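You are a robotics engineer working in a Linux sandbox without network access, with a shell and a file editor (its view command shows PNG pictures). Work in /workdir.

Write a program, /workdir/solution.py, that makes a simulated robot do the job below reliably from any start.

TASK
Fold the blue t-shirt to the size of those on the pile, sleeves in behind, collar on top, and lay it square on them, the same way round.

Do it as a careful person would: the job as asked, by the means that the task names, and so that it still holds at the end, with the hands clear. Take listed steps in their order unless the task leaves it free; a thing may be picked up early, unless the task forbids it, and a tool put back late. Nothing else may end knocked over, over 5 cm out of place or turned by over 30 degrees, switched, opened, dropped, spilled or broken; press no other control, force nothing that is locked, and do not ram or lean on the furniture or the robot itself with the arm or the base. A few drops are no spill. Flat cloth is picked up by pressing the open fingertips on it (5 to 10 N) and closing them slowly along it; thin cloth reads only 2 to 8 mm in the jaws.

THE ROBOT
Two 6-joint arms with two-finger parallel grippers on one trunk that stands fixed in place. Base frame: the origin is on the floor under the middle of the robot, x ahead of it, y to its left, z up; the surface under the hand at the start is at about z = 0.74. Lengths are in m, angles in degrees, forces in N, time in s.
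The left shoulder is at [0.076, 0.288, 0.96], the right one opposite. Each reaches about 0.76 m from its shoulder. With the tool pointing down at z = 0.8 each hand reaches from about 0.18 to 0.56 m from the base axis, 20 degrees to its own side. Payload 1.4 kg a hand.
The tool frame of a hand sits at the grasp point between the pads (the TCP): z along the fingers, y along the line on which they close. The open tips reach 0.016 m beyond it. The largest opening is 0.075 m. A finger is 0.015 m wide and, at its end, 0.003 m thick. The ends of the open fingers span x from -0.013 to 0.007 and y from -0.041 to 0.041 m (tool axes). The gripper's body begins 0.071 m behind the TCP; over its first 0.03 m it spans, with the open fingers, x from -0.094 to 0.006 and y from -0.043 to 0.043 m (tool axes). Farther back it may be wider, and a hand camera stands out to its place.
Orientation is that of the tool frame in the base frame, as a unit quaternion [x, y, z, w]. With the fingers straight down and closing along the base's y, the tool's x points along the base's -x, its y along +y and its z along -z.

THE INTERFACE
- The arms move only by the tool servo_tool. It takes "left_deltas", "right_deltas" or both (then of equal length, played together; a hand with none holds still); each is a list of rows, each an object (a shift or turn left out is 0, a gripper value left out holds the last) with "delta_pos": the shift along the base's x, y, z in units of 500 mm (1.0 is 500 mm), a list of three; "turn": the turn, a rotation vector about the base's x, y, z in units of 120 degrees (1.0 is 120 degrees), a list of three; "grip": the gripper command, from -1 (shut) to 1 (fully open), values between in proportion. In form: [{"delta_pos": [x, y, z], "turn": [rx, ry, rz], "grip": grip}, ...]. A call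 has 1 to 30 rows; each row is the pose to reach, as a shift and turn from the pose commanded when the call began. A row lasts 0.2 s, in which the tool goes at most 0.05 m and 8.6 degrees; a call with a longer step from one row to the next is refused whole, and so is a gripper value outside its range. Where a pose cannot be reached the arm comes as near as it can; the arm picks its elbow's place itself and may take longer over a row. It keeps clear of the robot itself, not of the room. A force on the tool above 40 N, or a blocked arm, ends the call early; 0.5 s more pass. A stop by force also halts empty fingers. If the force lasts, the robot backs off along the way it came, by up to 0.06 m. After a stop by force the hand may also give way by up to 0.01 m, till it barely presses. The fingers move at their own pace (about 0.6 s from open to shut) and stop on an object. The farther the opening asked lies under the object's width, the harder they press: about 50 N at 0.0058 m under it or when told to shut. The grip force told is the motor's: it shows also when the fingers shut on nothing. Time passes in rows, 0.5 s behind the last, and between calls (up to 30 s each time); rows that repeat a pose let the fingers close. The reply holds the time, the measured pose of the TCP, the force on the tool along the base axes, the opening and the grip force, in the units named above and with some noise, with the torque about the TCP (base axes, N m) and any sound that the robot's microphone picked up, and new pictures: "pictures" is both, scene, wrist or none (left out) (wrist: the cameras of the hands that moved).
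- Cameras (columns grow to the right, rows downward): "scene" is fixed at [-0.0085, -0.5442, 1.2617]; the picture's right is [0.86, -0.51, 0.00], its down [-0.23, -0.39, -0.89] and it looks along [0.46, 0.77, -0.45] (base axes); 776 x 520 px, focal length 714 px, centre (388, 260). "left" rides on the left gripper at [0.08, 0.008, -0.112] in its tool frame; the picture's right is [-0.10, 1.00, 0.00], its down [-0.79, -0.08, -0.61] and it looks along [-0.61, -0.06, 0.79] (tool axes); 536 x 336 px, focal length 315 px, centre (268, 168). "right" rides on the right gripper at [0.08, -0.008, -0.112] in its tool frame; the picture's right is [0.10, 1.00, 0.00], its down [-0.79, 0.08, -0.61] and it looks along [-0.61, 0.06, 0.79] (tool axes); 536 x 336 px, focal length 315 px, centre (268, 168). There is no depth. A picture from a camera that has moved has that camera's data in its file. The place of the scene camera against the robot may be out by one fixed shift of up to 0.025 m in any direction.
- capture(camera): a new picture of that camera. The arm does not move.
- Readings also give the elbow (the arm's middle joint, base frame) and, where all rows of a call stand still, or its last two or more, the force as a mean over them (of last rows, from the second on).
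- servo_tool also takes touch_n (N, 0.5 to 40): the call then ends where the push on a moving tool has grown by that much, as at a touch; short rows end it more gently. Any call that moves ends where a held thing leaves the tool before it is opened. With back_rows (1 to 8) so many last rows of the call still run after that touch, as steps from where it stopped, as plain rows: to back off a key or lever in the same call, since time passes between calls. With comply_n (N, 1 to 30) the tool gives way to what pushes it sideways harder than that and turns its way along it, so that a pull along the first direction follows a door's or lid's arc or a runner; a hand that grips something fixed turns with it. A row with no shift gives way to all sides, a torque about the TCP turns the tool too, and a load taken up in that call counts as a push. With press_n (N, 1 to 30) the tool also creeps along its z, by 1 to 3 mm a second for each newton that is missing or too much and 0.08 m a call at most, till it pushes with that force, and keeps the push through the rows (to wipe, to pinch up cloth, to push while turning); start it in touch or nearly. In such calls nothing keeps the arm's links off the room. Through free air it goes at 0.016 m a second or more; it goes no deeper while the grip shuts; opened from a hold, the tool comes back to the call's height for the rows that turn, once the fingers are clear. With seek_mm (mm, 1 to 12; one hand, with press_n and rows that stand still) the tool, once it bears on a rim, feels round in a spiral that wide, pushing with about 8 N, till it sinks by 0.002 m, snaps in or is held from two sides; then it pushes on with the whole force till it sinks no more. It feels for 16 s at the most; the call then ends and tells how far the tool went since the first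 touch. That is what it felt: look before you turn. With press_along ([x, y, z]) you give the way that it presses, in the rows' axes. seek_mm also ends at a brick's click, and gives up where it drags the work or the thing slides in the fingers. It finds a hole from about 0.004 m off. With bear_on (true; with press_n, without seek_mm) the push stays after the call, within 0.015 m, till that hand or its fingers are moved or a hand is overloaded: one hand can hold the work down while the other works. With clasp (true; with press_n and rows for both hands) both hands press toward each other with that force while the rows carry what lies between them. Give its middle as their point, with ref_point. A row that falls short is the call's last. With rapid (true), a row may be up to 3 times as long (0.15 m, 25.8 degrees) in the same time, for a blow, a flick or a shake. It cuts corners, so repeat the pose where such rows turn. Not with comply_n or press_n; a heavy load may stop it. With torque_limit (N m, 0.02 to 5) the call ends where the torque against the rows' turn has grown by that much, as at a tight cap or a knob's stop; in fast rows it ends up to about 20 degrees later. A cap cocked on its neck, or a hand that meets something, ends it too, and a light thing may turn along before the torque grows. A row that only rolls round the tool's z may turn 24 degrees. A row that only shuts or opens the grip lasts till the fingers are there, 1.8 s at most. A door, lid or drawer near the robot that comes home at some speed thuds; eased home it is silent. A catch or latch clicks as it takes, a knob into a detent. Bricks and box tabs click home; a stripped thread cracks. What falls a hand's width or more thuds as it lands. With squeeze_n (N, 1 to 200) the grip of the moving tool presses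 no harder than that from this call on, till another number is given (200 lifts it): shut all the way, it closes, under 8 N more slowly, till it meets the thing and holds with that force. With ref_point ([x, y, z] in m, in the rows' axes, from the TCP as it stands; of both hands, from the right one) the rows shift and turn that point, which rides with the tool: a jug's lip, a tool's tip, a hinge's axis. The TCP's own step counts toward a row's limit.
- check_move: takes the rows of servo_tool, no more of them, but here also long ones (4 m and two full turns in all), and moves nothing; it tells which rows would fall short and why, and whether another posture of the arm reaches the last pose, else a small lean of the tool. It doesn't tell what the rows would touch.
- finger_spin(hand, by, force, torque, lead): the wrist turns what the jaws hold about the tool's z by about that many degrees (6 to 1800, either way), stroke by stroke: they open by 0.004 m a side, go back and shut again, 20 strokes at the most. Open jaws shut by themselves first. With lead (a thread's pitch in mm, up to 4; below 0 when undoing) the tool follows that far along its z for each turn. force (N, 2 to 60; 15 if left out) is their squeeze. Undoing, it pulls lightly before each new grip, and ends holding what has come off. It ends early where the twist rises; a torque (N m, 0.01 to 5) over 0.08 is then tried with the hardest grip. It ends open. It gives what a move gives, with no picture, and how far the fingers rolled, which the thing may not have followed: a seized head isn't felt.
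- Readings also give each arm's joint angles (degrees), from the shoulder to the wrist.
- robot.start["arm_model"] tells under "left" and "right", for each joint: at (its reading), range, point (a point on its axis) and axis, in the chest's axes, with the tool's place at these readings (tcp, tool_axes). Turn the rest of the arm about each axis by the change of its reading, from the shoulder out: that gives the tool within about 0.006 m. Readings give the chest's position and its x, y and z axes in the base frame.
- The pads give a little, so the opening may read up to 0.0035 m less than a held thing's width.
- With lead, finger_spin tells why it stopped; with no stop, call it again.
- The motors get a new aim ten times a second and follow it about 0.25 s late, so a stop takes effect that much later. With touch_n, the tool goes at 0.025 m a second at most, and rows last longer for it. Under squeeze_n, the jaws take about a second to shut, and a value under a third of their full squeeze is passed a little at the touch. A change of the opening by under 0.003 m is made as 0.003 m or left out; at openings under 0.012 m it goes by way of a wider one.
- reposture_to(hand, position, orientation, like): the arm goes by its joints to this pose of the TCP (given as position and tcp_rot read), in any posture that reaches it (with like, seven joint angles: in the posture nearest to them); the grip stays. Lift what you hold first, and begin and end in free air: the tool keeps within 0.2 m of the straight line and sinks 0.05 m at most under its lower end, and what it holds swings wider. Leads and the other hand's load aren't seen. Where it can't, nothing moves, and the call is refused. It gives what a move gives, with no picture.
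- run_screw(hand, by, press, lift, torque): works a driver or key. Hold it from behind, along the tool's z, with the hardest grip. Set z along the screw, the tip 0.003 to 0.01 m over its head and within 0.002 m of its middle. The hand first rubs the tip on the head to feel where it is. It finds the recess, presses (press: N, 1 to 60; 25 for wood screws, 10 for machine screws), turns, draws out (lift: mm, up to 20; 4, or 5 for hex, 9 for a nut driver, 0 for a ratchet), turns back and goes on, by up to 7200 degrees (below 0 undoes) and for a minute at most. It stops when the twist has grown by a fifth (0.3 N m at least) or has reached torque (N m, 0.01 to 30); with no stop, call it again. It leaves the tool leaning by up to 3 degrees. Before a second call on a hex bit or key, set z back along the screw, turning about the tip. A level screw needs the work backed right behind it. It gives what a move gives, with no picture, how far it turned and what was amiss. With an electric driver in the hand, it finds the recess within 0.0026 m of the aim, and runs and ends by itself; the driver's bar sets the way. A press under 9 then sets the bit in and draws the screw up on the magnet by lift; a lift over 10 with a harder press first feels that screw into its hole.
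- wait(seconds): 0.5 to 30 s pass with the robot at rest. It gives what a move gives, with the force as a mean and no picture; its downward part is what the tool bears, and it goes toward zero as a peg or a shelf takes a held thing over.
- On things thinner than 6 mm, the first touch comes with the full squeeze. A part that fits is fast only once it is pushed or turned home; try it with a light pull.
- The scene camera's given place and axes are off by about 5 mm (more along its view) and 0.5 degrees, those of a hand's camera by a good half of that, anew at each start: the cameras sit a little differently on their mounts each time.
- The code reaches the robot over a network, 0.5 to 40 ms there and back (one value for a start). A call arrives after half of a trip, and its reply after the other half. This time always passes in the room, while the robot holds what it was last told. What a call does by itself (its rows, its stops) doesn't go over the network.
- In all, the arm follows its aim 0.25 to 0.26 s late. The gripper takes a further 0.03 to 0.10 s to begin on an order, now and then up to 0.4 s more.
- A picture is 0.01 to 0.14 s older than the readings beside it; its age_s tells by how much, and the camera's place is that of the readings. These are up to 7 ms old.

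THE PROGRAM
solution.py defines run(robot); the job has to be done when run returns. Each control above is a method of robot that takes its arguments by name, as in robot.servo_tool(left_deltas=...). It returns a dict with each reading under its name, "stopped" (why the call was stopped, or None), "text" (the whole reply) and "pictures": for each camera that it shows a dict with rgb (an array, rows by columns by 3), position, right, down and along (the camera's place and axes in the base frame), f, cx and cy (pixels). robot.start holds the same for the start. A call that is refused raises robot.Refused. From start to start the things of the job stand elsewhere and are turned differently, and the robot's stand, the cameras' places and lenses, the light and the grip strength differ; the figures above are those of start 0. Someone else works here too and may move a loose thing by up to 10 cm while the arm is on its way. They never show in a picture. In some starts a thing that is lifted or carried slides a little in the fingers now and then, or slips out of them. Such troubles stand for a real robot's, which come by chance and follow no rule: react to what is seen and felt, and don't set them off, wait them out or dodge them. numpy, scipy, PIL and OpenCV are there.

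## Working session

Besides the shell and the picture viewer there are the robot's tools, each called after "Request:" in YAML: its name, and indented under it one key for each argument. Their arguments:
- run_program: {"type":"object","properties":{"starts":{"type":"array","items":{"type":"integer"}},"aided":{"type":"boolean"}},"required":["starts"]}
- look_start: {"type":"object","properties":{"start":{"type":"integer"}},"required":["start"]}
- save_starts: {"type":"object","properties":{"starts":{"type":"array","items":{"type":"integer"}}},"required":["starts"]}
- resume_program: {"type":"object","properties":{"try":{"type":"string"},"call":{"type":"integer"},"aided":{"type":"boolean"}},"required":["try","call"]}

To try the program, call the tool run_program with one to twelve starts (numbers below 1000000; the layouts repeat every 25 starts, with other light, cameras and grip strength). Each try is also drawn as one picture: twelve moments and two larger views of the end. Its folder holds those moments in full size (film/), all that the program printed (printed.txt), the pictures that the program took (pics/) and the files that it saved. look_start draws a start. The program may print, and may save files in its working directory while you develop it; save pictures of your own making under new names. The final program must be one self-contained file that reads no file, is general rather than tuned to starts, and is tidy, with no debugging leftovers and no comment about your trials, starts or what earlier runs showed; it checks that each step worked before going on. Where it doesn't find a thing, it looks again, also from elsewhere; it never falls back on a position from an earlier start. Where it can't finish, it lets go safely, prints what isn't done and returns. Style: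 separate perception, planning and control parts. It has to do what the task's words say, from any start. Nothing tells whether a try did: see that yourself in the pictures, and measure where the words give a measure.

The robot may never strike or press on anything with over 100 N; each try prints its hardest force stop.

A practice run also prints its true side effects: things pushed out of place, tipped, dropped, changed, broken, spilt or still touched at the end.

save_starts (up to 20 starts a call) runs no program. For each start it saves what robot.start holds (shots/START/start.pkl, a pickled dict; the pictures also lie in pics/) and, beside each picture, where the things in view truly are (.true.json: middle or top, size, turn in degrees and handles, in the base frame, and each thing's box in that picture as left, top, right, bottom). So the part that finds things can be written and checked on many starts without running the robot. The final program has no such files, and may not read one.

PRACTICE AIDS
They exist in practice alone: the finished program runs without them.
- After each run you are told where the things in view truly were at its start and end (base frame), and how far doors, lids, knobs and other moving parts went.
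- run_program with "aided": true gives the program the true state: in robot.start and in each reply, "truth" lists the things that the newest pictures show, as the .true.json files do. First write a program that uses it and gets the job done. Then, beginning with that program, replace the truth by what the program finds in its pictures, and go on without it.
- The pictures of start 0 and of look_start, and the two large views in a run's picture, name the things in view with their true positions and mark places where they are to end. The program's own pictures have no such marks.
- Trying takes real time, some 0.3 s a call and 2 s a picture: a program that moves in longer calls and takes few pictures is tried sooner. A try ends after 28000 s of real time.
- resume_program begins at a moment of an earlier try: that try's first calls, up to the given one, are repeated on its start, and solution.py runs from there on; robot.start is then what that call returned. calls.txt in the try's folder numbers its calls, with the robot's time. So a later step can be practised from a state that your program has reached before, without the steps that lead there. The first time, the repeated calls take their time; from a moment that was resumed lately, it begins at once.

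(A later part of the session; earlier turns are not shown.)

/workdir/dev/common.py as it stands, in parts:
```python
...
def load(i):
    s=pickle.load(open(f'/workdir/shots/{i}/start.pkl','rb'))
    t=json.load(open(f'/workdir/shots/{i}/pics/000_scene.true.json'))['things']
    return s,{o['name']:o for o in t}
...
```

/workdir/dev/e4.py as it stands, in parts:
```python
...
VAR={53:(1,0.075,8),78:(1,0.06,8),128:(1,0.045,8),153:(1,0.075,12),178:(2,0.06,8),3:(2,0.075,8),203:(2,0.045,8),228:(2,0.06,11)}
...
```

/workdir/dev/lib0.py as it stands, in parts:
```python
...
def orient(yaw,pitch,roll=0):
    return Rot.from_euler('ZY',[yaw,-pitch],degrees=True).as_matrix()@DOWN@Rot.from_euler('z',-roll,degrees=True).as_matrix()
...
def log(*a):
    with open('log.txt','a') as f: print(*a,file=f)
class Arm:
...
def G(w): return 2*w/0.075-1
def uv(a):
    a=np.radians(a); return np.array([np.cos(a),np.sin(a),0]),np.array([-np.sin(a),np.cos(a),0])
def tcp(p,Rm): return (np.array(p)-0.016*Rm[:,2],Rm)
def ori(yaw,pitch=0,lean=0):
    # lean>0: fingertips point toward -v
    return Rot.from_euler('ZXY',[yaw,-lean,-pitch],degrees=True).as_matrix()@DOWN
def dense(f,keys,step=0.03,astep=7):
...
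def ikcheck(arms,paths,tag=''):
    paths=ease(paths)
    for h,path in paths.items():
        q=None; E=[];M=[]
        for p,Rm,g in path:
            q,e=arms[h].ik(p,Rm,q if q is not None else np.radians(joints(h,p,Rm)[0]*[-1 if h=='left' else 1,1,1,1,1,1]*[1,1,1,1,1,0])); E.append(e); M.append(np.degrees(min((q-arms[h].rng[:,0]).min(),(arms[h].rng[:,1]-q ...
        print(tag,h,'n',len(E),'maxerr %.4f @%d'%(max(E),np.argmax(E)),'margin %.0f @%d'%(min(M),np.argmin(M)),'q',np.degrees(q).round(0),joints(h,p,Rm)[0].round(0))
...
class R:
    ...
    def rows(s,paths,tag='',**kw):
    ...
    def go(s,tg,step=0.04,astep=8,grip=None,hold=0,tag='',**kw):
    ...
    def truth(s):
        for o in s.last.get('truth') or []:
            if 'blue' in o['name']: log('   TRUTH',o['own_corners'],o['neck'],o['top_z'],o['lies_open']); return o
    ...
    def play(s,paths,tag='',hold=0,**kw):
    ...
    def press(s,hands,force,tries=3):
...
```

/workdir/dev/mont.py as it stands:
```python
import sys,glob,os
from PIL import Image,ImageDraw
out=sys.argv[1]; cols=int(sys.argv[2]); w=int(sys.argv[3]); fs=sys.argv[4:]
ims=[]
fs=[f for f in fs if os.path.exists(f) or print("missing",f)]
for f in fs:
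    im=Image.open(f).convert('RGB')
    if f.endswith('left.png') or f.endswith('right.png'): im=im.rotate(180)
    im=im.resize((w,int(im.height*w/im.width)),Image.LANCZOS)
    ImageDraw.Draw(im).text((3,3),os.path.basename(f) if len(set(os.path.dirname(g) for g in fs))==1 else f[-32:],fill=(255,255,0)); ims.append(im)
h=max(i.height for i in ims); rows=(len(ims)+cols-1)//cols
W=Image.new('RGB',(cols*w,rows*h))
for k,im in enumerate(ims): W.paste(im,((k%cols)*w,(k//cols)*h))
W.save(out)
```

Request:
run_program:
  starts: [3,53,78,128,153,178,203,228]
  aided: true

```text
start 3: the program ran to its end; ended at 28 s after 9 calls; force stops 0; side effects: tee is still touched; picture: runs/009_start3/film.png
truly, at the start (base frame, m): blue t-shirt middle [0.513, 0.104, 0.742], its own corners (two of the hem, then the upper outer ends) [[0.233, 0.159, 0.742], [0.371, -0.144, 0.742], [0.722, -0.078, 0.743], [0.512, 0.381, 0.743]], the middle of its top edge [0.697, 0.188, 0.742], 100% lying open; folded pink t-shirt middle [0.377, -0.335, 0.771], turned -89.0 degrees; folded cream t-shirt middle [0.387, -0.331, 0.75], turned -91.0 degrees
truly, at the end (base frame, m): blue t-shirt middle [0.405, 0.023, 0.757], its own corners (two of the hem, then the upper outer ends) [[0.21, -0.088, 0.742], [0.286, -0.177, 0.742], [0.456, 0.099, 0.741], [0.489, 0.097, 0.759]], the middle of its top edge [0.556, 0.135, 0.753], 47% lying open; folded cream t-shirt middle [0.387, -0.331, 0.75], turned -91.0 degrees; folded pink t-shirt middle [0.377, -0.335, 0.771], turned -89.0 degrees

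start 53: the program ran to its end; ended at 53 s after 22 calls; force stops 0; side effects: none; picture: runs/009_start53/film.png
truly, at the start (base frame, m): blue t-shirt middle [0.513, 0.104, 0.742], its own corners (two of the hem, then the upper outer ends) [[0.233, 0.159, 0.742], [0.371, -0.144, 0.742], [0.722, -0.078, 0.743], [0.512, 0.381, 0.743]], the middle of its top edge [0.697, 0.188, 0.742], 100% lying open; folded pink t-shirt middle [0.377, -0.335, 0.771], turned -89.0 degrees; folded cream t-shirt middle [0.387, -0.331, 0.75], turned -91.0 degrees; red oak leaf middle [0.332, 0.52, 0.753], turned -90.0 degrees; leaf rest middle [0.375, 0.52, 0.746], turned -90.0 degrees; green salal leaf middle [0.247, 0.52, 0.753], turned -90.0 degrees; yellow beech leaf middle [0.417, 0.52, 0.753], turned -90.0 degrees; press lid middle [0.502, 0.52, 0.758], turned -90.0 degrees
truly, at the end (base frame, m): blue t-shirt middle [0.372, -0.335, 0.799], its own corners (two of the hem, then the upper outer ends) [[0.407, -0.344, 0.783], [0.409, -0.386, 0.787], [0.424, -0.333, 0.805], [0.433, -0.235, 0.752]], the middle of its top edge [0.469, -0.385, 0.792], 30% lying open; folded pink t-shirt middle [0.377, -0.335, 0.771], turned -89.0 degrees; folded cream t-shirt middle [0.387, -0.331, 0.75], turned -91.0 degrees; green salal leaf middle [0.247, 0.52, 0.753], turned -90.0 degrees; red oak leaf middle [0.332, 0.52, 0.753], turned -90.0 degrees; leaf rest middle [0.375, 0.52, 0.746], turned -90.0 degrees; yellow beech leaf middle [0.417, 0.52, 0.753], turned -90.0 degrees

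start 78: the program ran to its end; ended at 70 s after 24 calls; force stops 0; side effects: none; picture: runs/009_start78/film.png
truly, at the start (base frame, m): blue t-shirt middle [0.513, 0.104, 0.742], its own corners (two of the hem, then the upper outer ends) [[0.233, 0.159, 0.742], [0.371, -0.144, 0.742], [0.722, -0.078, 0.743], [0.512, 0.381, 0.743]], the middle of its top edge [0.697, 0.188, 0.742], 100% lying open; folded pink t-shirt middle [0.377, -0.335, 0.771], turned -89.0 degrees; folded cream t-shirt middle [0.387, -0.33, 0.75], turned -91.0 degrees; green salal leaf middle [0.247, 0.52, 0.753], turned -90.0 degrees; leaf rest middle [0.374, 0.52, 0.746], turned -90.0 degrees; yellow beech leaf middle [0.417, 0.52, 0.753], turned -90.0 degrees; press lid middle [0.502, 0.52, 0.758], turned -90.0 degrees
truly, at the end (base frame, m): blue t-shirt middle [0.381, -0.327, 0.802], its own corners (two of the hem, then the upper outer ends) [[0.403, -0.311, 0.783], [0.413, -0.384, 0.785], [0.425, -0.346, 0.794], [0.45, -0.237, 0.76]], the middle of its top edge [0.479, -0.338, 0.794], 26% lying open; folded pink t-shirt middle [0.377, -0.335, 0.771], turned -89.0 degrees; folded cream t-shirt middle [0.387, -0.33, 0.75], turned -91.0 degrees; green salal leaf middle [0.247, 0.52, 0.753], turned -90.0 degrees; leaf rest middle [0.374, 0.52, 0.746], turned -90.0 degrees; yellow beech leaf middle [0.417, 0.52, 0.753], turned -90.0 degrees; press lid middle [0.502, 0.52, 0.758], turned -90.0 degrees

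start 128: the program ran to its end; ended at 58 s after 22 calls; force stops 0; side effects: none; picture: runs/009_start128/film.png
truly, at the start (base frame, m): blue t-shirt middle [0.513, 0.104, 0.742], its own corners (two of the hem, then the upper outer ends) [[0.233, 0.159, 0.742], [0.371, -0.144, 0.742], [0.722, -0.078, 0.743], [0.512, 0.381, 0.743]], the middle of its top edge [0.697, 0.188, 0.742], 100% lying open; folded pink t-shirt middle [0.377, -0.335, 0.771], turned -89.0 degrees; folded cream t-shirt middle [0.387, -0.331, 0.75], turned -91.0 degrees; red oak leaf middle [0.332, 0.52, 0.753], turned -90.0 degrees; green salal leaf middle [0.247, 0.52, 0.753], turned -90.0 degrees; leaf rest middle [0.375, 0.52, 0.746], turned -90.0 degrees; yellow beech leaf middle [0.417, 0.52, 0.753], turned -90.0 degrees; press lid middle [0.502, 0.52, 0.758], turned -90.0 degrees
truly, at the end (base frame, m): blue t-shirt middle [0.387, -0.326, 0.802], its own corners (two of the hem, then the upper outer ends) [[0.403, -0.312, 0.783], [0.428, -0.377, 0.79], [0.434, -0.331, 0.803], [0.443, -0.234, 0.742]], the middle of its top edge [0.487, -0.359, 0.784], 26% lying open; folded pink t-shirt middle [0.377, -0.335, 0.771], turned -89.0 degrees; folded cream t-shirt middle [0.387, -0.331, 0.75], turned -91.0 degrees; green salal leaf middle [0.247, 0.52, 0.753], turned -90.0 degrees; red oak leaf middle [0.332, 0.52, 0.753], turned -90.0 degrees; leaf rest middle [0.375, 0.52, 0.746], turned -90.0 degrees; yellow beech leaf middle [0.417, 0.52, 0.753], turned -90.0 degrees

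start 153: the program ran to its end; ended at 57 s after 23 calls; force stops 0; side effects: none; picture: runs/009_start153/film.png
truly, at the start (base frame, m): blue t-shirt middle [0.513, 0.104, 0.742], its own corners (two of the hem, then the upper outer ends) [[0.233, 0.159, 0.742], [0.371, -0.144, 0.742], [0.722, -0.078, 0.743], [0.512, 0.381, 0.743]], the middle of its top edge [0.697, 0.188, 0.742], 100% lying open; folded pink t-shirt middle [0.377, -0.335, 0.771], turned -89.0 degrees; folded cream t-shirt middle [0.387, -0.331, 0.75], turned -91.0 degrees; red oak leaf middle [0.332, 0.52, 0.753], turned -90.0 degrees; leaf rest middle [0.375, 0.52, 0.746], turned -90.0 degrees; green salal leaf middle [0.247, 0.52, 0.753], turned -90.0 degrees; press lid middle [0.502, 0.52, 0.758], turned -90.0 degrees
truly, at the end (base frame, m): blue t-shirt middle [0.368, -0.328, 0.801], its own corners (two of the hem, then the upper outer ends) [[0.466, -0.308, 0.784], [0.411, -0.372, 0.785], [0.397, -0.325, 0.818], [0.424, -0.24, 0.771]], the middle of its top edge [0.457, -0.351, 0.783], 27% lying open; folded pink t-shirt middle [0.377, -0.335, 0.771], turned -89.0 degrees; folded cream t-shirt middle [0.387, -0.331, 0.75], turned -91.0 degrees; green salal leaf middle [0.247, 0.52, 0.753], turned -90.0 degrees; red oak leaf middle [0.332, 0.52, 0.753], turned -90.0 degrees; leaf rest middle [0.375, 0.52, 0.746], turned -90.0 degrees; press lid middle [0.502, 0.52, 0.758], turned -90.0 degrees

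start 178: the program ran to its end; ended at 29 s after 8 calls; force stops 0; side effects: tee is still touched; picture: runs/009_start178/film.png
truly, at the start (base frame, m): blue t-shirt middle [0.513, 0.104, 0.742], its own corners (two of the hem, then the upper outer ends) [[0.233, 0.159, 0.742], [0.371, -0.144, 0.742], [0.722, -0.078, 0.743], [0.512, 0.381, 0.743]], the middle of its top edge [0.697, 0.188, 0.742], 100% lying open; folded pink t-shirt middle [0.377, -0.335, 0.771], turned -89.0 degrees; folded cream t-shirt middle [0.387, -0.33, 0.75], turned -91.0 degrees; red oak leaf middle [0.332, 0.52, 0.753], turned -90.0 degrees; leaf rest middle [0.374, 0.52, 0.746], turned -90.0 degrees; yellow beech leaf middle [0.417, 0.52, 0.753], turned -90.0 degrees; green salal leaf middle [0.247, 0.52, 0.753], turned -90.0 degrees; press lid middle [0.502, 0.52, 0.758], turned -90.0 degrees
truly, at the end (base frame, m): blue t-shirt middle [0.408, 0.032, 0.754], its own corners (two of the hem, then the upper outer ends) [[0.227, -0.102, 0.742], [0.277, -0.169, 0.742], [0.44, 0.127, 0.741], [0.525, 0.08, 0.745]], the middle of its top edge [0.545, 0.17, 0.742], 50% lying open; folded cream t-shirt middle [0.387, -0.33, 0.75], turned -91.0 degrees; folded pink t-shirt middle [0.377, -0.335, 0.771], turned -89.0 degrees; yellow beech leaf middle [0.417, 0.52, 0.753], turned -90.0 degrees; leaf rest middle [0.374, 0.52, 0.746], turned -90.0 degrees; red oak leaf middle [0.332, 0.52, 0.753], turned -90.0 degrees; green salal leaf middle [0.247, 0.52, 0.753], turned -90.0 degrees

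start 203: the program ran to its end; ended at 32 s after 8 calls; force stops 0; side effects: tee is still touched; picture: runs/009_start203/film.png
truly, at the start (base frame, m): blue t-shirt middle [0.513, 0.104, 0.742], its own corners (two of the hem, then the upper outer ends) [[0.233, 0.159, 0.742], [0.371, -0.144, 0.742], [0.722, -0.078, 0.743], [0.512, 0.381, 0.743]], the middle of its top edge [0.697, 0.188, 0.742], 100% lying open; folded pink t-shirt middle [0.377, -0.335, 0.771], turned -89.0 degrees; leaf rest middle [0.375, 0.52, 0.746], turned -90.0 degrees; yellow beech leaf middle [0.417, 0.52, 0.753], turned -90.0 degrees; folded cream t-shirt middle [0.387, -0.331, 0.75], turned -91.0 degrees; press lid middle [0.502, 0.52, 0.758], turned -90.0 degrees
truly, at the end (base frame, m): blue t-shirt middle [0.405, 0.037, 0.751], its own corners (two of the hem, then the upper outer ends) [[0.223, -0.1, 0.742], [0.28, -0.164, 0.742], [0.444, 0.117, 0.741], [0.523, 0.094, 0.749]], the middle of its top edge [0.543, 0.175, 0.742], 53% lying open; folded cream t-shirt middle [0.387, -0.331, 0.75], turned -91.0 degrees; folded pink t-shirt middle [0.377, -0.335, 0.771], turned -89.0 degrees

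start 228: the program ran to its end; ended at 22 s after 9 calls; force stops 0; side effects: tee is still touched; picture: runs/009_start228/film.png
truly, at the start (base frame, m): blue t-shirt middle [0.513, 0.104, 0.742], its own corners (two of the hem, then the upper outer ends) [[0.233, 0.159, 0.742], [0.371, -0.144, 0.742], [0.722, -0.078, 0.743], [0.512, 0.381, 0.743]], the middle of its top edge [0.697, 0.188, 0.742], 100% lying open; red oak leaf middle [0.332, 0.52, 0.753], turned -90.0 degrees; yellow beech leaf middle [0.417, 0.52, 0.753], turned -90.0 degrees; leaf rest middle [0.374, 0.52, 0.746], turned -90.0 degrees; press lid middle [0.502, 0.52, 0.758], turned -90.0 degrees; green salal leaf middle [0.247, 0.52, 0.753], turned -90.0 degrees; folded pink t-shirt middle [0.377, -0.335, 0.771], turned -89.0 degrees; folded cream t-shirt middle [0.387, -0.33, 0.75], turned -91.0 degrees
truly, at the end (base frame, m): blue t-shirt middle [0.408, 0.031, 0.753], its own corners (two of the hem, then the upper outer ends) [[0.225, -0.104, 0.742], [0.28, -0.17, 0.742], [0.439, 0.136, 0.741], [0.524, 0.087, 0.745]], the middle of its top edge [0.545, 0.166, 0.742], 51% lying open; folded cream t-shirt middle [0.387, -0.33, 0.75], turned -91.0 degrees; folded pink t-shirt middle [0.377, -0.335, 0.771], turned -89.0 degrees; red oak leaf middle [0.332, 0.52, 0.753], turned -90.0 degrees; green salal leaf middle [0.247, 0.52, 0.753], turned -90.0 degrees
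```

```bash
cd /workdir; cat > dev/sum.sh <<'EOF'
# usage: sum.sh pattern dirs...
p=$1; shift
for d in "$@"; do echo == $d; grep -v TRUTH $d/log.txt | awk -v p="$p" '/^\[/{t=$1" "$2} /^VAR/{print} /^     [lr] /{if(t~p) print t,$0} />>/{print t,$0}' | cut -c1-190; done
EOF
bash dev/sum.sh 'carry' runs/009_*; rm -f v/a.png; L=""; for s in 53 78 128 153 178 3 203 228; do L="$L $(ls runs/009_start$s/pics/*_scene.png | tail -3) $(ls runs/009_start$s/pics/*_right.png | tail -1)"; done; python3 dev/mont.py v/a.png 4 400 $L
```

```text
== runs/009_start128
VAR (1, 0.045, 8)
[away] t=23.9      >> right hand out of reach, approached as far as the arm can: row 1 (row 1: the arm would meet the robot's body; short by 0.027 m and 0.0 degrees)
[carry] t=48.7      r [ 0.476 -0.336  1.05 ] err [-3. -1. -4.] [-0.1  1.   0.8] F [-4.53, 1.62, -3.23] gap 0.0059 9.2
== runs/009_start153
VAR (1, 0.075, 12)
[away] t=24.2      >> right hand out of reach, approached as far as the arm can: row 1 (row 1: the arm would meet the robot's body; short by 0.024 m and 0.0 degrees)
[carry] t=47.4      r [ 0.475 -0.333  1.051] err [-4.  2. -3.] [-0.8  1.2  1.2] F [-2.1, 0.98, -1.73] gap 0.0073 40.1
== runs/009_start178
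VAR (2, 0.06, 8)
[down] t=29.0      >> right hand out of reach, approached as far as the arm can: row 20 (row 20: the arm would meet the robot's body; short by 0.006 m and 0.0 degrees)
== runs/009_start203
VAR (2, 0.045, 8)
[down] t=31.7      >> right hand out of reach, approached as far as the arm can: row 21 (row 21: the arm would meet the robot's body; short by 0.027 m and 0.0 degrees)
== runs/009_start228
VAR (2, 0.06, 11)
[down] t=22.1      >> right hand out of reach, approached as far as the arm can: row 20 (row 20: the arm would meet the robot's body; short by 0.004 m and 0.0 degrees)
== runs/009_start3
VAR (2, 0.075, 8)
[down] t=27.8      >> right hand out of reach, approached as far as the arm can: row 20 (row 20: the arm would meet the robot's body; short by 0.008 m and 0.0 degrees)
== runs/009_start53
VAR (1, 0.075, 8)
[away] t=23.2      >> right hand out of reach, approached as far as the arm can: row 1 (row 1: the arm would meet the robot's body; short by 0.027 m and 0.0 degrees)
[carry] t=43.7      r [ 0.473 -0.337  1.049] err [-6. -2. -5.] [0.  1.5 1.2] F [-3.1, 1.53, -2.63] gap 0.0061 31.9
== runs/009_start78
VAR (1, 0.06, 8)
[away] t=33.5      >> right hand out of reach, approached as far as the arm can: row 1 (row 1: the arm would meet the robot's body; short by 0.028 m and 0.0 degrees)
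[carry] t=60.5      r [ 0.476 -0.338  1.049] err [-3. -3. -5.] [0.  0.6 0.8] F [-0.28, 0.62, -0.56] gap 0.0066 5.2
```

View /workdir/v/a.png

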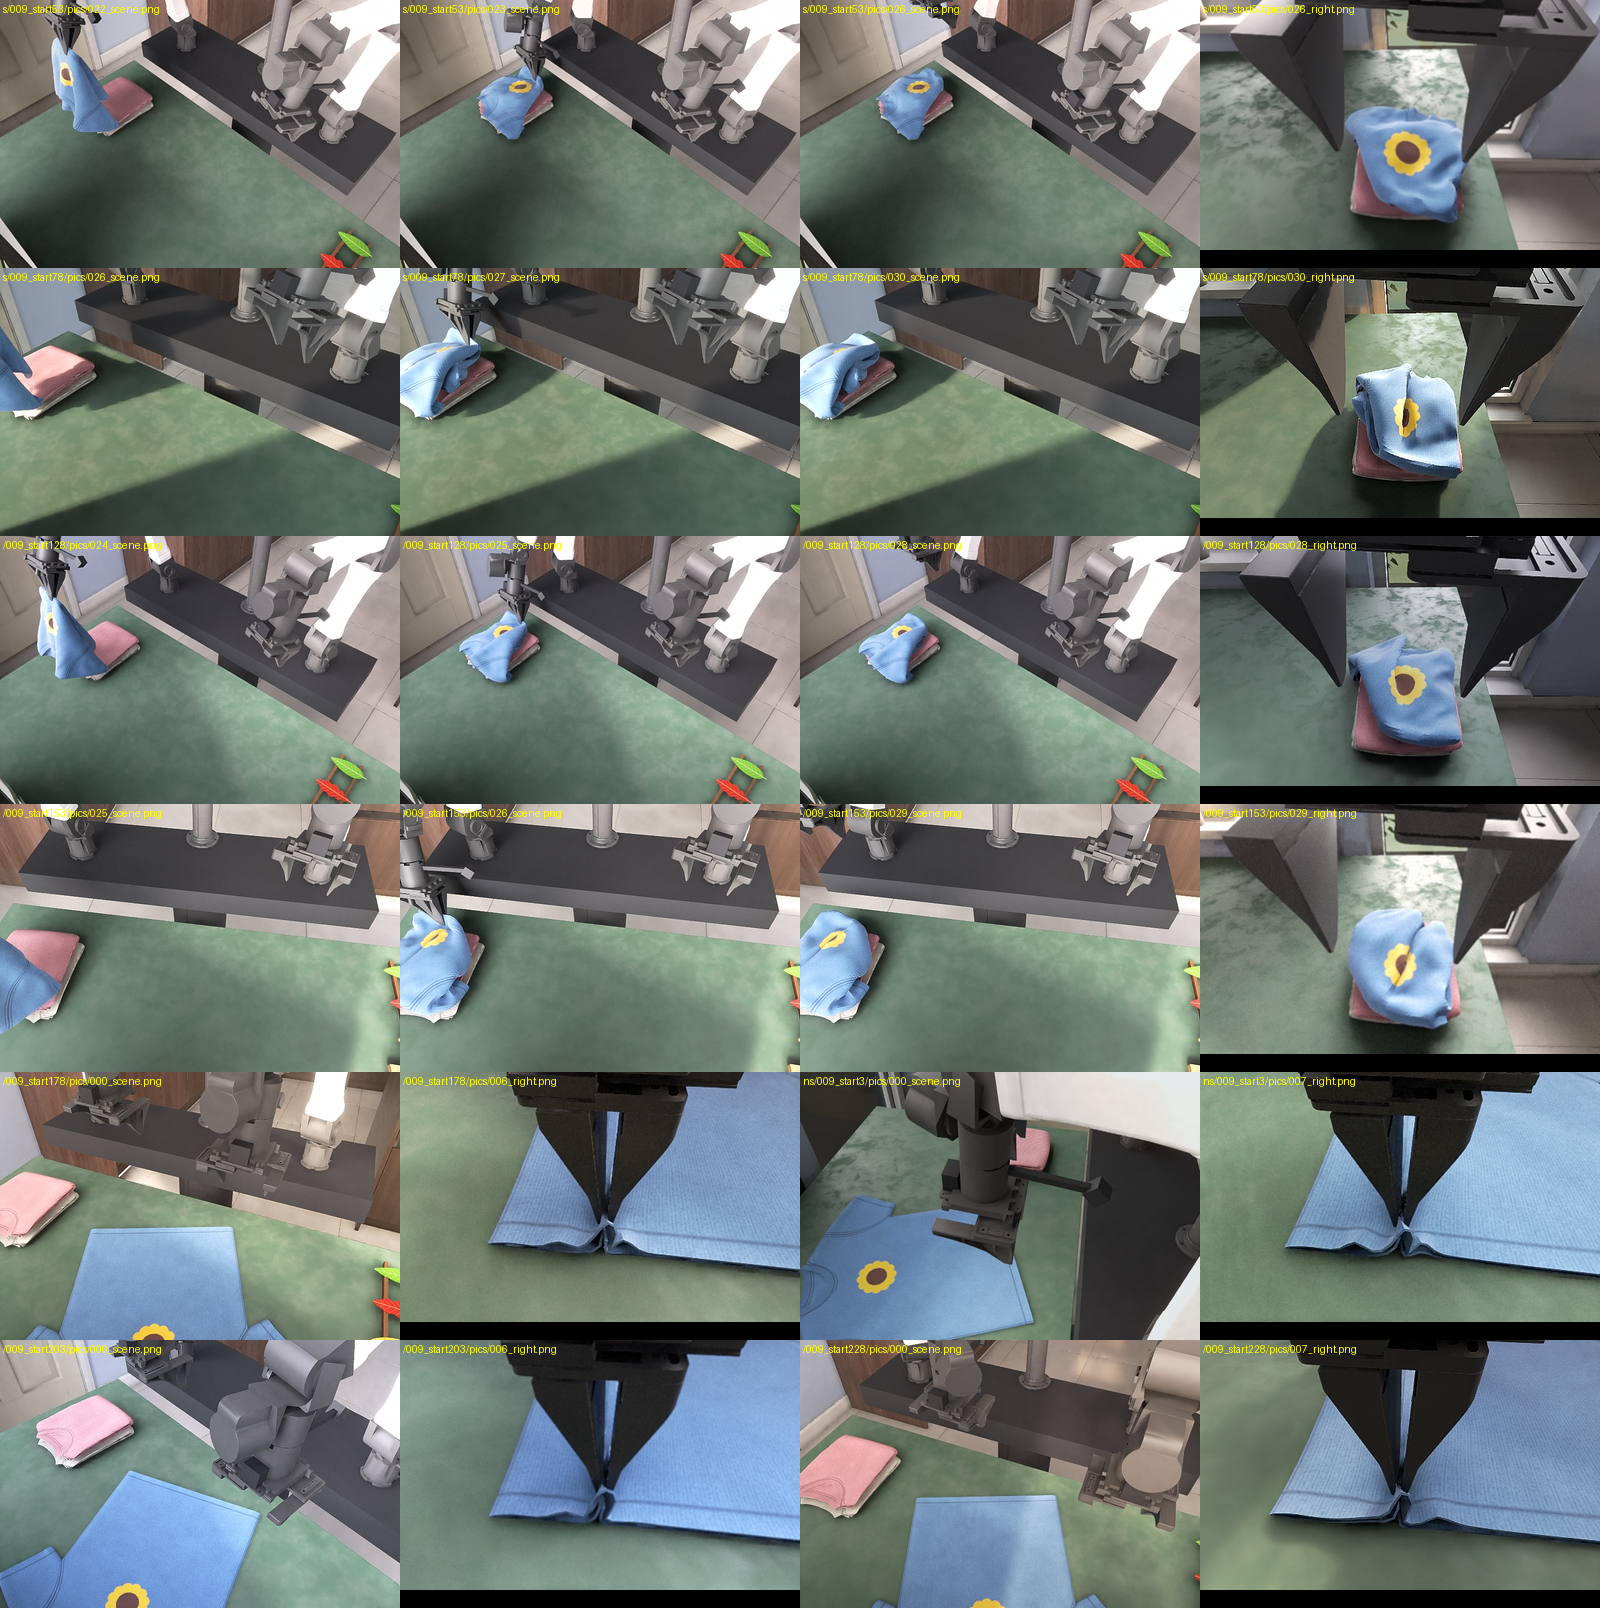

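```bash
cd /workdir; cat > dev/e5.py <<'EOF'
def ridge(k):
    x,y,yaw,h,pl,pr,lean,half=k
    u,v=uv(yaw); C=np.array([x,y,0.74+h])
    return {'left':tcp(C+half*u,ori(yaw,pl,lean)),'right':tcp(C-half*u,ori(yaw,pr,lean))}
def plan(C,yaw,pl,pr,hf,A,F):
    x,y=C[:2]; u,v=uv(A)
    K=lambda d,*rest:[*(F-d*v)[:2],A,*rest,hf]
    k0=[x,y,yaw,0.06,pl,pr,0,0.18]
    k1=[0.41,0.12,min(55,A),0.2,pl,15,15,hf]
    k2=K(0.02,0.355,20,25,35)
    k2b=K(0.02,0.335,20,25,33)
    k3=K(0.175,0.19,20,10,20)
    k4=K(0.085,0.1,pl*0.7,pr,20)
    k5=K(-0.005,0.018,pl*0.7,pr,18)
    return k0,k1,k2,k2b,k3,k4,k5
def one(k):
    x,y,h,yaw,pitch,lean=k
    return {'right':tcp((x,y,0.74+h),ori(yaw,pitch,lean))}
def cross(k):
    x,y,yaw,h,pl,pr,lean,half=k
    u,v=uv(yaw); C=np.array([x,y,0.74+h])
    return {'left':tcp(C+half*v,ori(yaw-90,pl,-lean)),'right':tcp(C-half*v,ori(yaw+90,pr,lean))}
B=32; E=np.array([0.51,0.03,0])
def plan2(M,A,half):
    u,v=uv(B)
    return [[*M[:2],A,0.06,40,30,0,half],[*M[:2],A,0.2,40,30,15,half+0.002],[*E[:2],B,0.245,40,35,25,half+0.002],[*E[:2],B,0.225,40,35,25,half+0.002],[*(E-0.215*u)[:2],B,0.028,40,30,20,half+0.002]]
def plan3(K,P,lean,style):
    y0=B-90
    if style=='hang':
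        return [[*K[:2],0.05,y0,0,-lean],[K[0]+0.06,K[1]+0.03,0.22,y0,0,-25],[K[0]+0.07,K[1]-0.03,0.30,y0-5,0,-30],[P[0]+0.11,P[1],0.30,-90,0,-30],[P[0]+0.11,P[1],0.265,-90,0,-30],[P[0]-0.10,P[1],0.07,-90,0,-lean]]
    return [[*K[:2],0.05,y0,0,-lean],[K[0]+0.05,K[1]+0.02,0.2,y0,0,-25],[K[0]+0.09,K[1]-0.03,0.25,y0-5,0,-30],[P[0]+0.19,P[1],0.25,-90,0,-40],[P[0]+0.12,P[1],0.16,-90,0,-40],[P[0]+0.0,P[1],0.12,-90,0,-35],[P[0]-0.10,P[1],0.07,-90,0,-lean]]
def pinch(r,hands,opening,force):
    r.press(hands,force)
    n=8
    r.rows({h:[(r.cmd[h][0]+up*0.0003*(i%2),r.cmd[h][1],G(opening*(1-(i+1)/n))) for i in range(n)] for h in hands},'close',pictures='wrist')
VAR={53:(0.075,8,0.062,8,'hang'),78:(0.06,8,0.062,8,'drag'),128:(0.045,8,0.062,8,'hang'),153:(0.06,11,0.07,8,'hang'),178:(0.06,8,0.07,8,'drag'),3:(0.075,8,0.07,8,'drag'),203:(0.06,8,0.062,15,'hang'),228:(0.06,11,0.062,15,'drag')}
def run(robot):
    st=int(os.getcwd().split('start')[-1].split('_')[0])
    op2,f2,half,lean,style=VAR[st]; log('VAR',VAR[st])
    opening,force,pl,hf=0.045,7,35,0.181
    A,F=(48,np.array([0.365,0.09,0]))
    r=R(robot)
    o=r.truth()
    c=np.array(o['own_corners'])
    mid=(c[0]+c[1])/2; u=np.array(o['neck'])-mid; mid[2]=0.74
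    yaw=np.degrees(np.arctan2(u[1],u[0])); u,v=uv(yaw)
    w=0.088; pr=5
    C=mid+0.21*u+w*v
    at=lambda h:ridge([C[0],C[1],yaw,h,pl,pr,0,0.18])
    r.go({'left':at(0.15)['left']},grip=G(opening),tag='above')
    r.go(at(0.03),grip=G(opening),hold=1,tag='above')
    r.go(at(-0.014),step=0.015,hold=3,tag='press')
    pinch(r,HS,opening,force)
    r.go(at(0.06),step=0.02,grip=-1,tag='lift')
    k0,k1,k2,k2b,k3,k4,k5=plan(C,yaw,pl,pr,hf,A,F)
    if not r.play(dense(ridge,[k0,k1,k2]),hold=4,tag='hang'): return
    if not r.play(dense(ridge,[k2,k2b,k3,k4,k5],0.025),hold=1,tag='down'): return
    r.rows({h:[(*r.cmd[h],G(0.02))] for h in HS},'open')
    u,v=uv(A)
    k6=list(k5); k6[0]+=0.015*v[0];k6[1]+=0.015*v[1];k6[3]+=0.05; k7=list(k6); k7[3]+=0.1
    r.play(dense(ridge,[k5,k6,k7]),tag='away')
    r.go({'left':((0.25,0.25,1.0),orient(-20,10)),'right':((0.25,-0.15,1.0),orient(20,10))},grip=G(op2),hold=1,pictures='both'); o=r.truth()
    M=np.array(o['neck'])-(0.434-0.218)*u; M-=v*((M-F)@v+0.088); log('M',M)
    k=plan2(M,A,half)
    at=lambda h:cross([*k[0][:3],h,*k[0][4:]])
    a=cross([*k[0][:3],0.12,*k[0][4:7],0.11])
    r.go(a,tag='above');r.go(at(0.04),hold=1,tag='above'); r.go(at(-0.008),step=0.015,hold=3,tag='press')
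    if r.short: return
    pinch(r,HS,op2,f2)
    r.go(at(0.06),step=0.02,grip=-1,tag='lift',pictures='both')
    if not r.play(dense(cross,k[:3],0.025),hold=3,tag='half',pictures='both'): return
    r.truth()
    if not r.play(dense(cross,k[2:],0.02),hold=1,tag='down',pictures='both'): return
    r.rows({h:[(*r.cmd[h],G(0.03))] for h in HS},'open')
    k6=list(k[-1]);k6[0]-=0.01;k6[3]+=0.08;k6[7]+=0.04
    r.play(dense(cross,[k[-1],k6]),tag='away')
    r.go({'left':((0.25,0.2,1.0),orient(-30,10)),'right':((0.25,-0.15,1.0),orient(30,10))},grip=1,hold=1,tag='packet',pictures='both'); o=r.truth()
    u,v=uv(B); K=E-0.215*u; K=K+u*((np.array(o['neck'])-K)@u-0.222)+u*0.028
    P=np.array([0.377,-0.335]); k=plan3(K,P,lean,style)
    at=lambda h:one([*k[0][:2],h,*k[0][3:]])
    r.go(at(0.06),hold=1,tag='above'); r.go(at(-0.008),step=0.015,hold=3,tag='press',pictures='wrist')
    pinch(r,['right'],0.075,9)
    r.go(at(0.05),step=0.02,grip=-1,tag='lift',pictures='both')
    if not r.play(dense(one,k[:4],0.025),hold=3,tag='carry',pictures='both'): return
    r.truth()
    if not r.play(dense(one,k[3:],0.02),hold=1,tag='down',pictures='both'): return
    r.rows({'right':[(*r.cmd['right'],G(0.03))]},'open')
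    k6=list(k[-1]);k6[0]-=0.03;k6[2]+=0.06
    r.play(dense(one,[k[-1],k6]),tag='away')
    r.go({'right':((0.2,-0.335,1.02),orient(0,10))},grip=1,hold=1,pictures='both'); r.truth()
if __name__=='__main__':
    s0=pickle.load(open('/workdir/shots/3/start.pkl','rb')); arms={h:Arm(s0['arm_model'][h]) for h in HS}
    u,v=uv(24.6); C=np.array([0.302,0.008,0])+0.215*u+0.088*v
    A,F=(48,np.array([0.365,0.09,0]))
    k=plan(C,24.6,35,5,0.183,A,F)
    ikcheck(arms,dense(ridge,k[:3])); ikcheck(arms,dense(ridge,k[2:]))
    M=F-0.088*uv(A)[1]
    ikcheck(arms,dense(cross,plan2(M,A,0.062)),'two')
    for s in('hang','drag'): ikcheck(arms,dense(one,plan3(E-0.19*uv(B)[0],[0.377,-0.335],8,s)),'one')
EOF
cat dev/lib0.py dev/e5.py > solution.py; rm -f log.txt; python3 solution.py | cut -c1-90; cat log.txt; rm log.txt
```

```text
 left n 13 maxerr 0.0000 @12 margin 32 @12 q [ 5. 10. 74. 56. 87. 61.] [ -5.  10.  74.  56
 right n 13 maxerr 0.0000 @0 margin 5 @12 q [ 72.   4.  78.  83. 130.  11.] [72.  4. 78. 8
 left n 19 maxerr 0.0002 @7 margin 27 @7 q [  9.  32. 120.   0. 101.  58.] [ -9.  31. 120.
 right n 19 maxerr 0.0000 @8 margin 9 @0 q [ 64.  34. 113.  34. 109.  15.] [ 64.  34. 113.
two left n 20 maxerr 0.0000 @1 margin 40 @18 q [ 64.  27. 135. -22. 109.  -8.] [-64.  27. 
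two right n 20 maxerr 0.0002 @10 margin 4 @4 q [  17.   22.  133.   15.   56. -107.] [  17
one right n 31 maxerr 0.0000 @0 margin 28 @30 q [-22.  -4. 147.  30.  87.  68.] [-22.  -4.
one right n 31 maxerr 0.0000 @0 margin 27 @26 q [-22.  -4. 147.  30.  87.  68.] [-22.  -4.
ease right [0 0 0 0 0 0 0 0 0 0 0 0 2]
ease left [0 0 0 0 0 0 0 0 3 0 0 0 0 0 0 0 0 0 0]
ease right [4 3 3 3 3 3 3 3 4 1 0 0 0 0 0 0 0 0 0 0]
```

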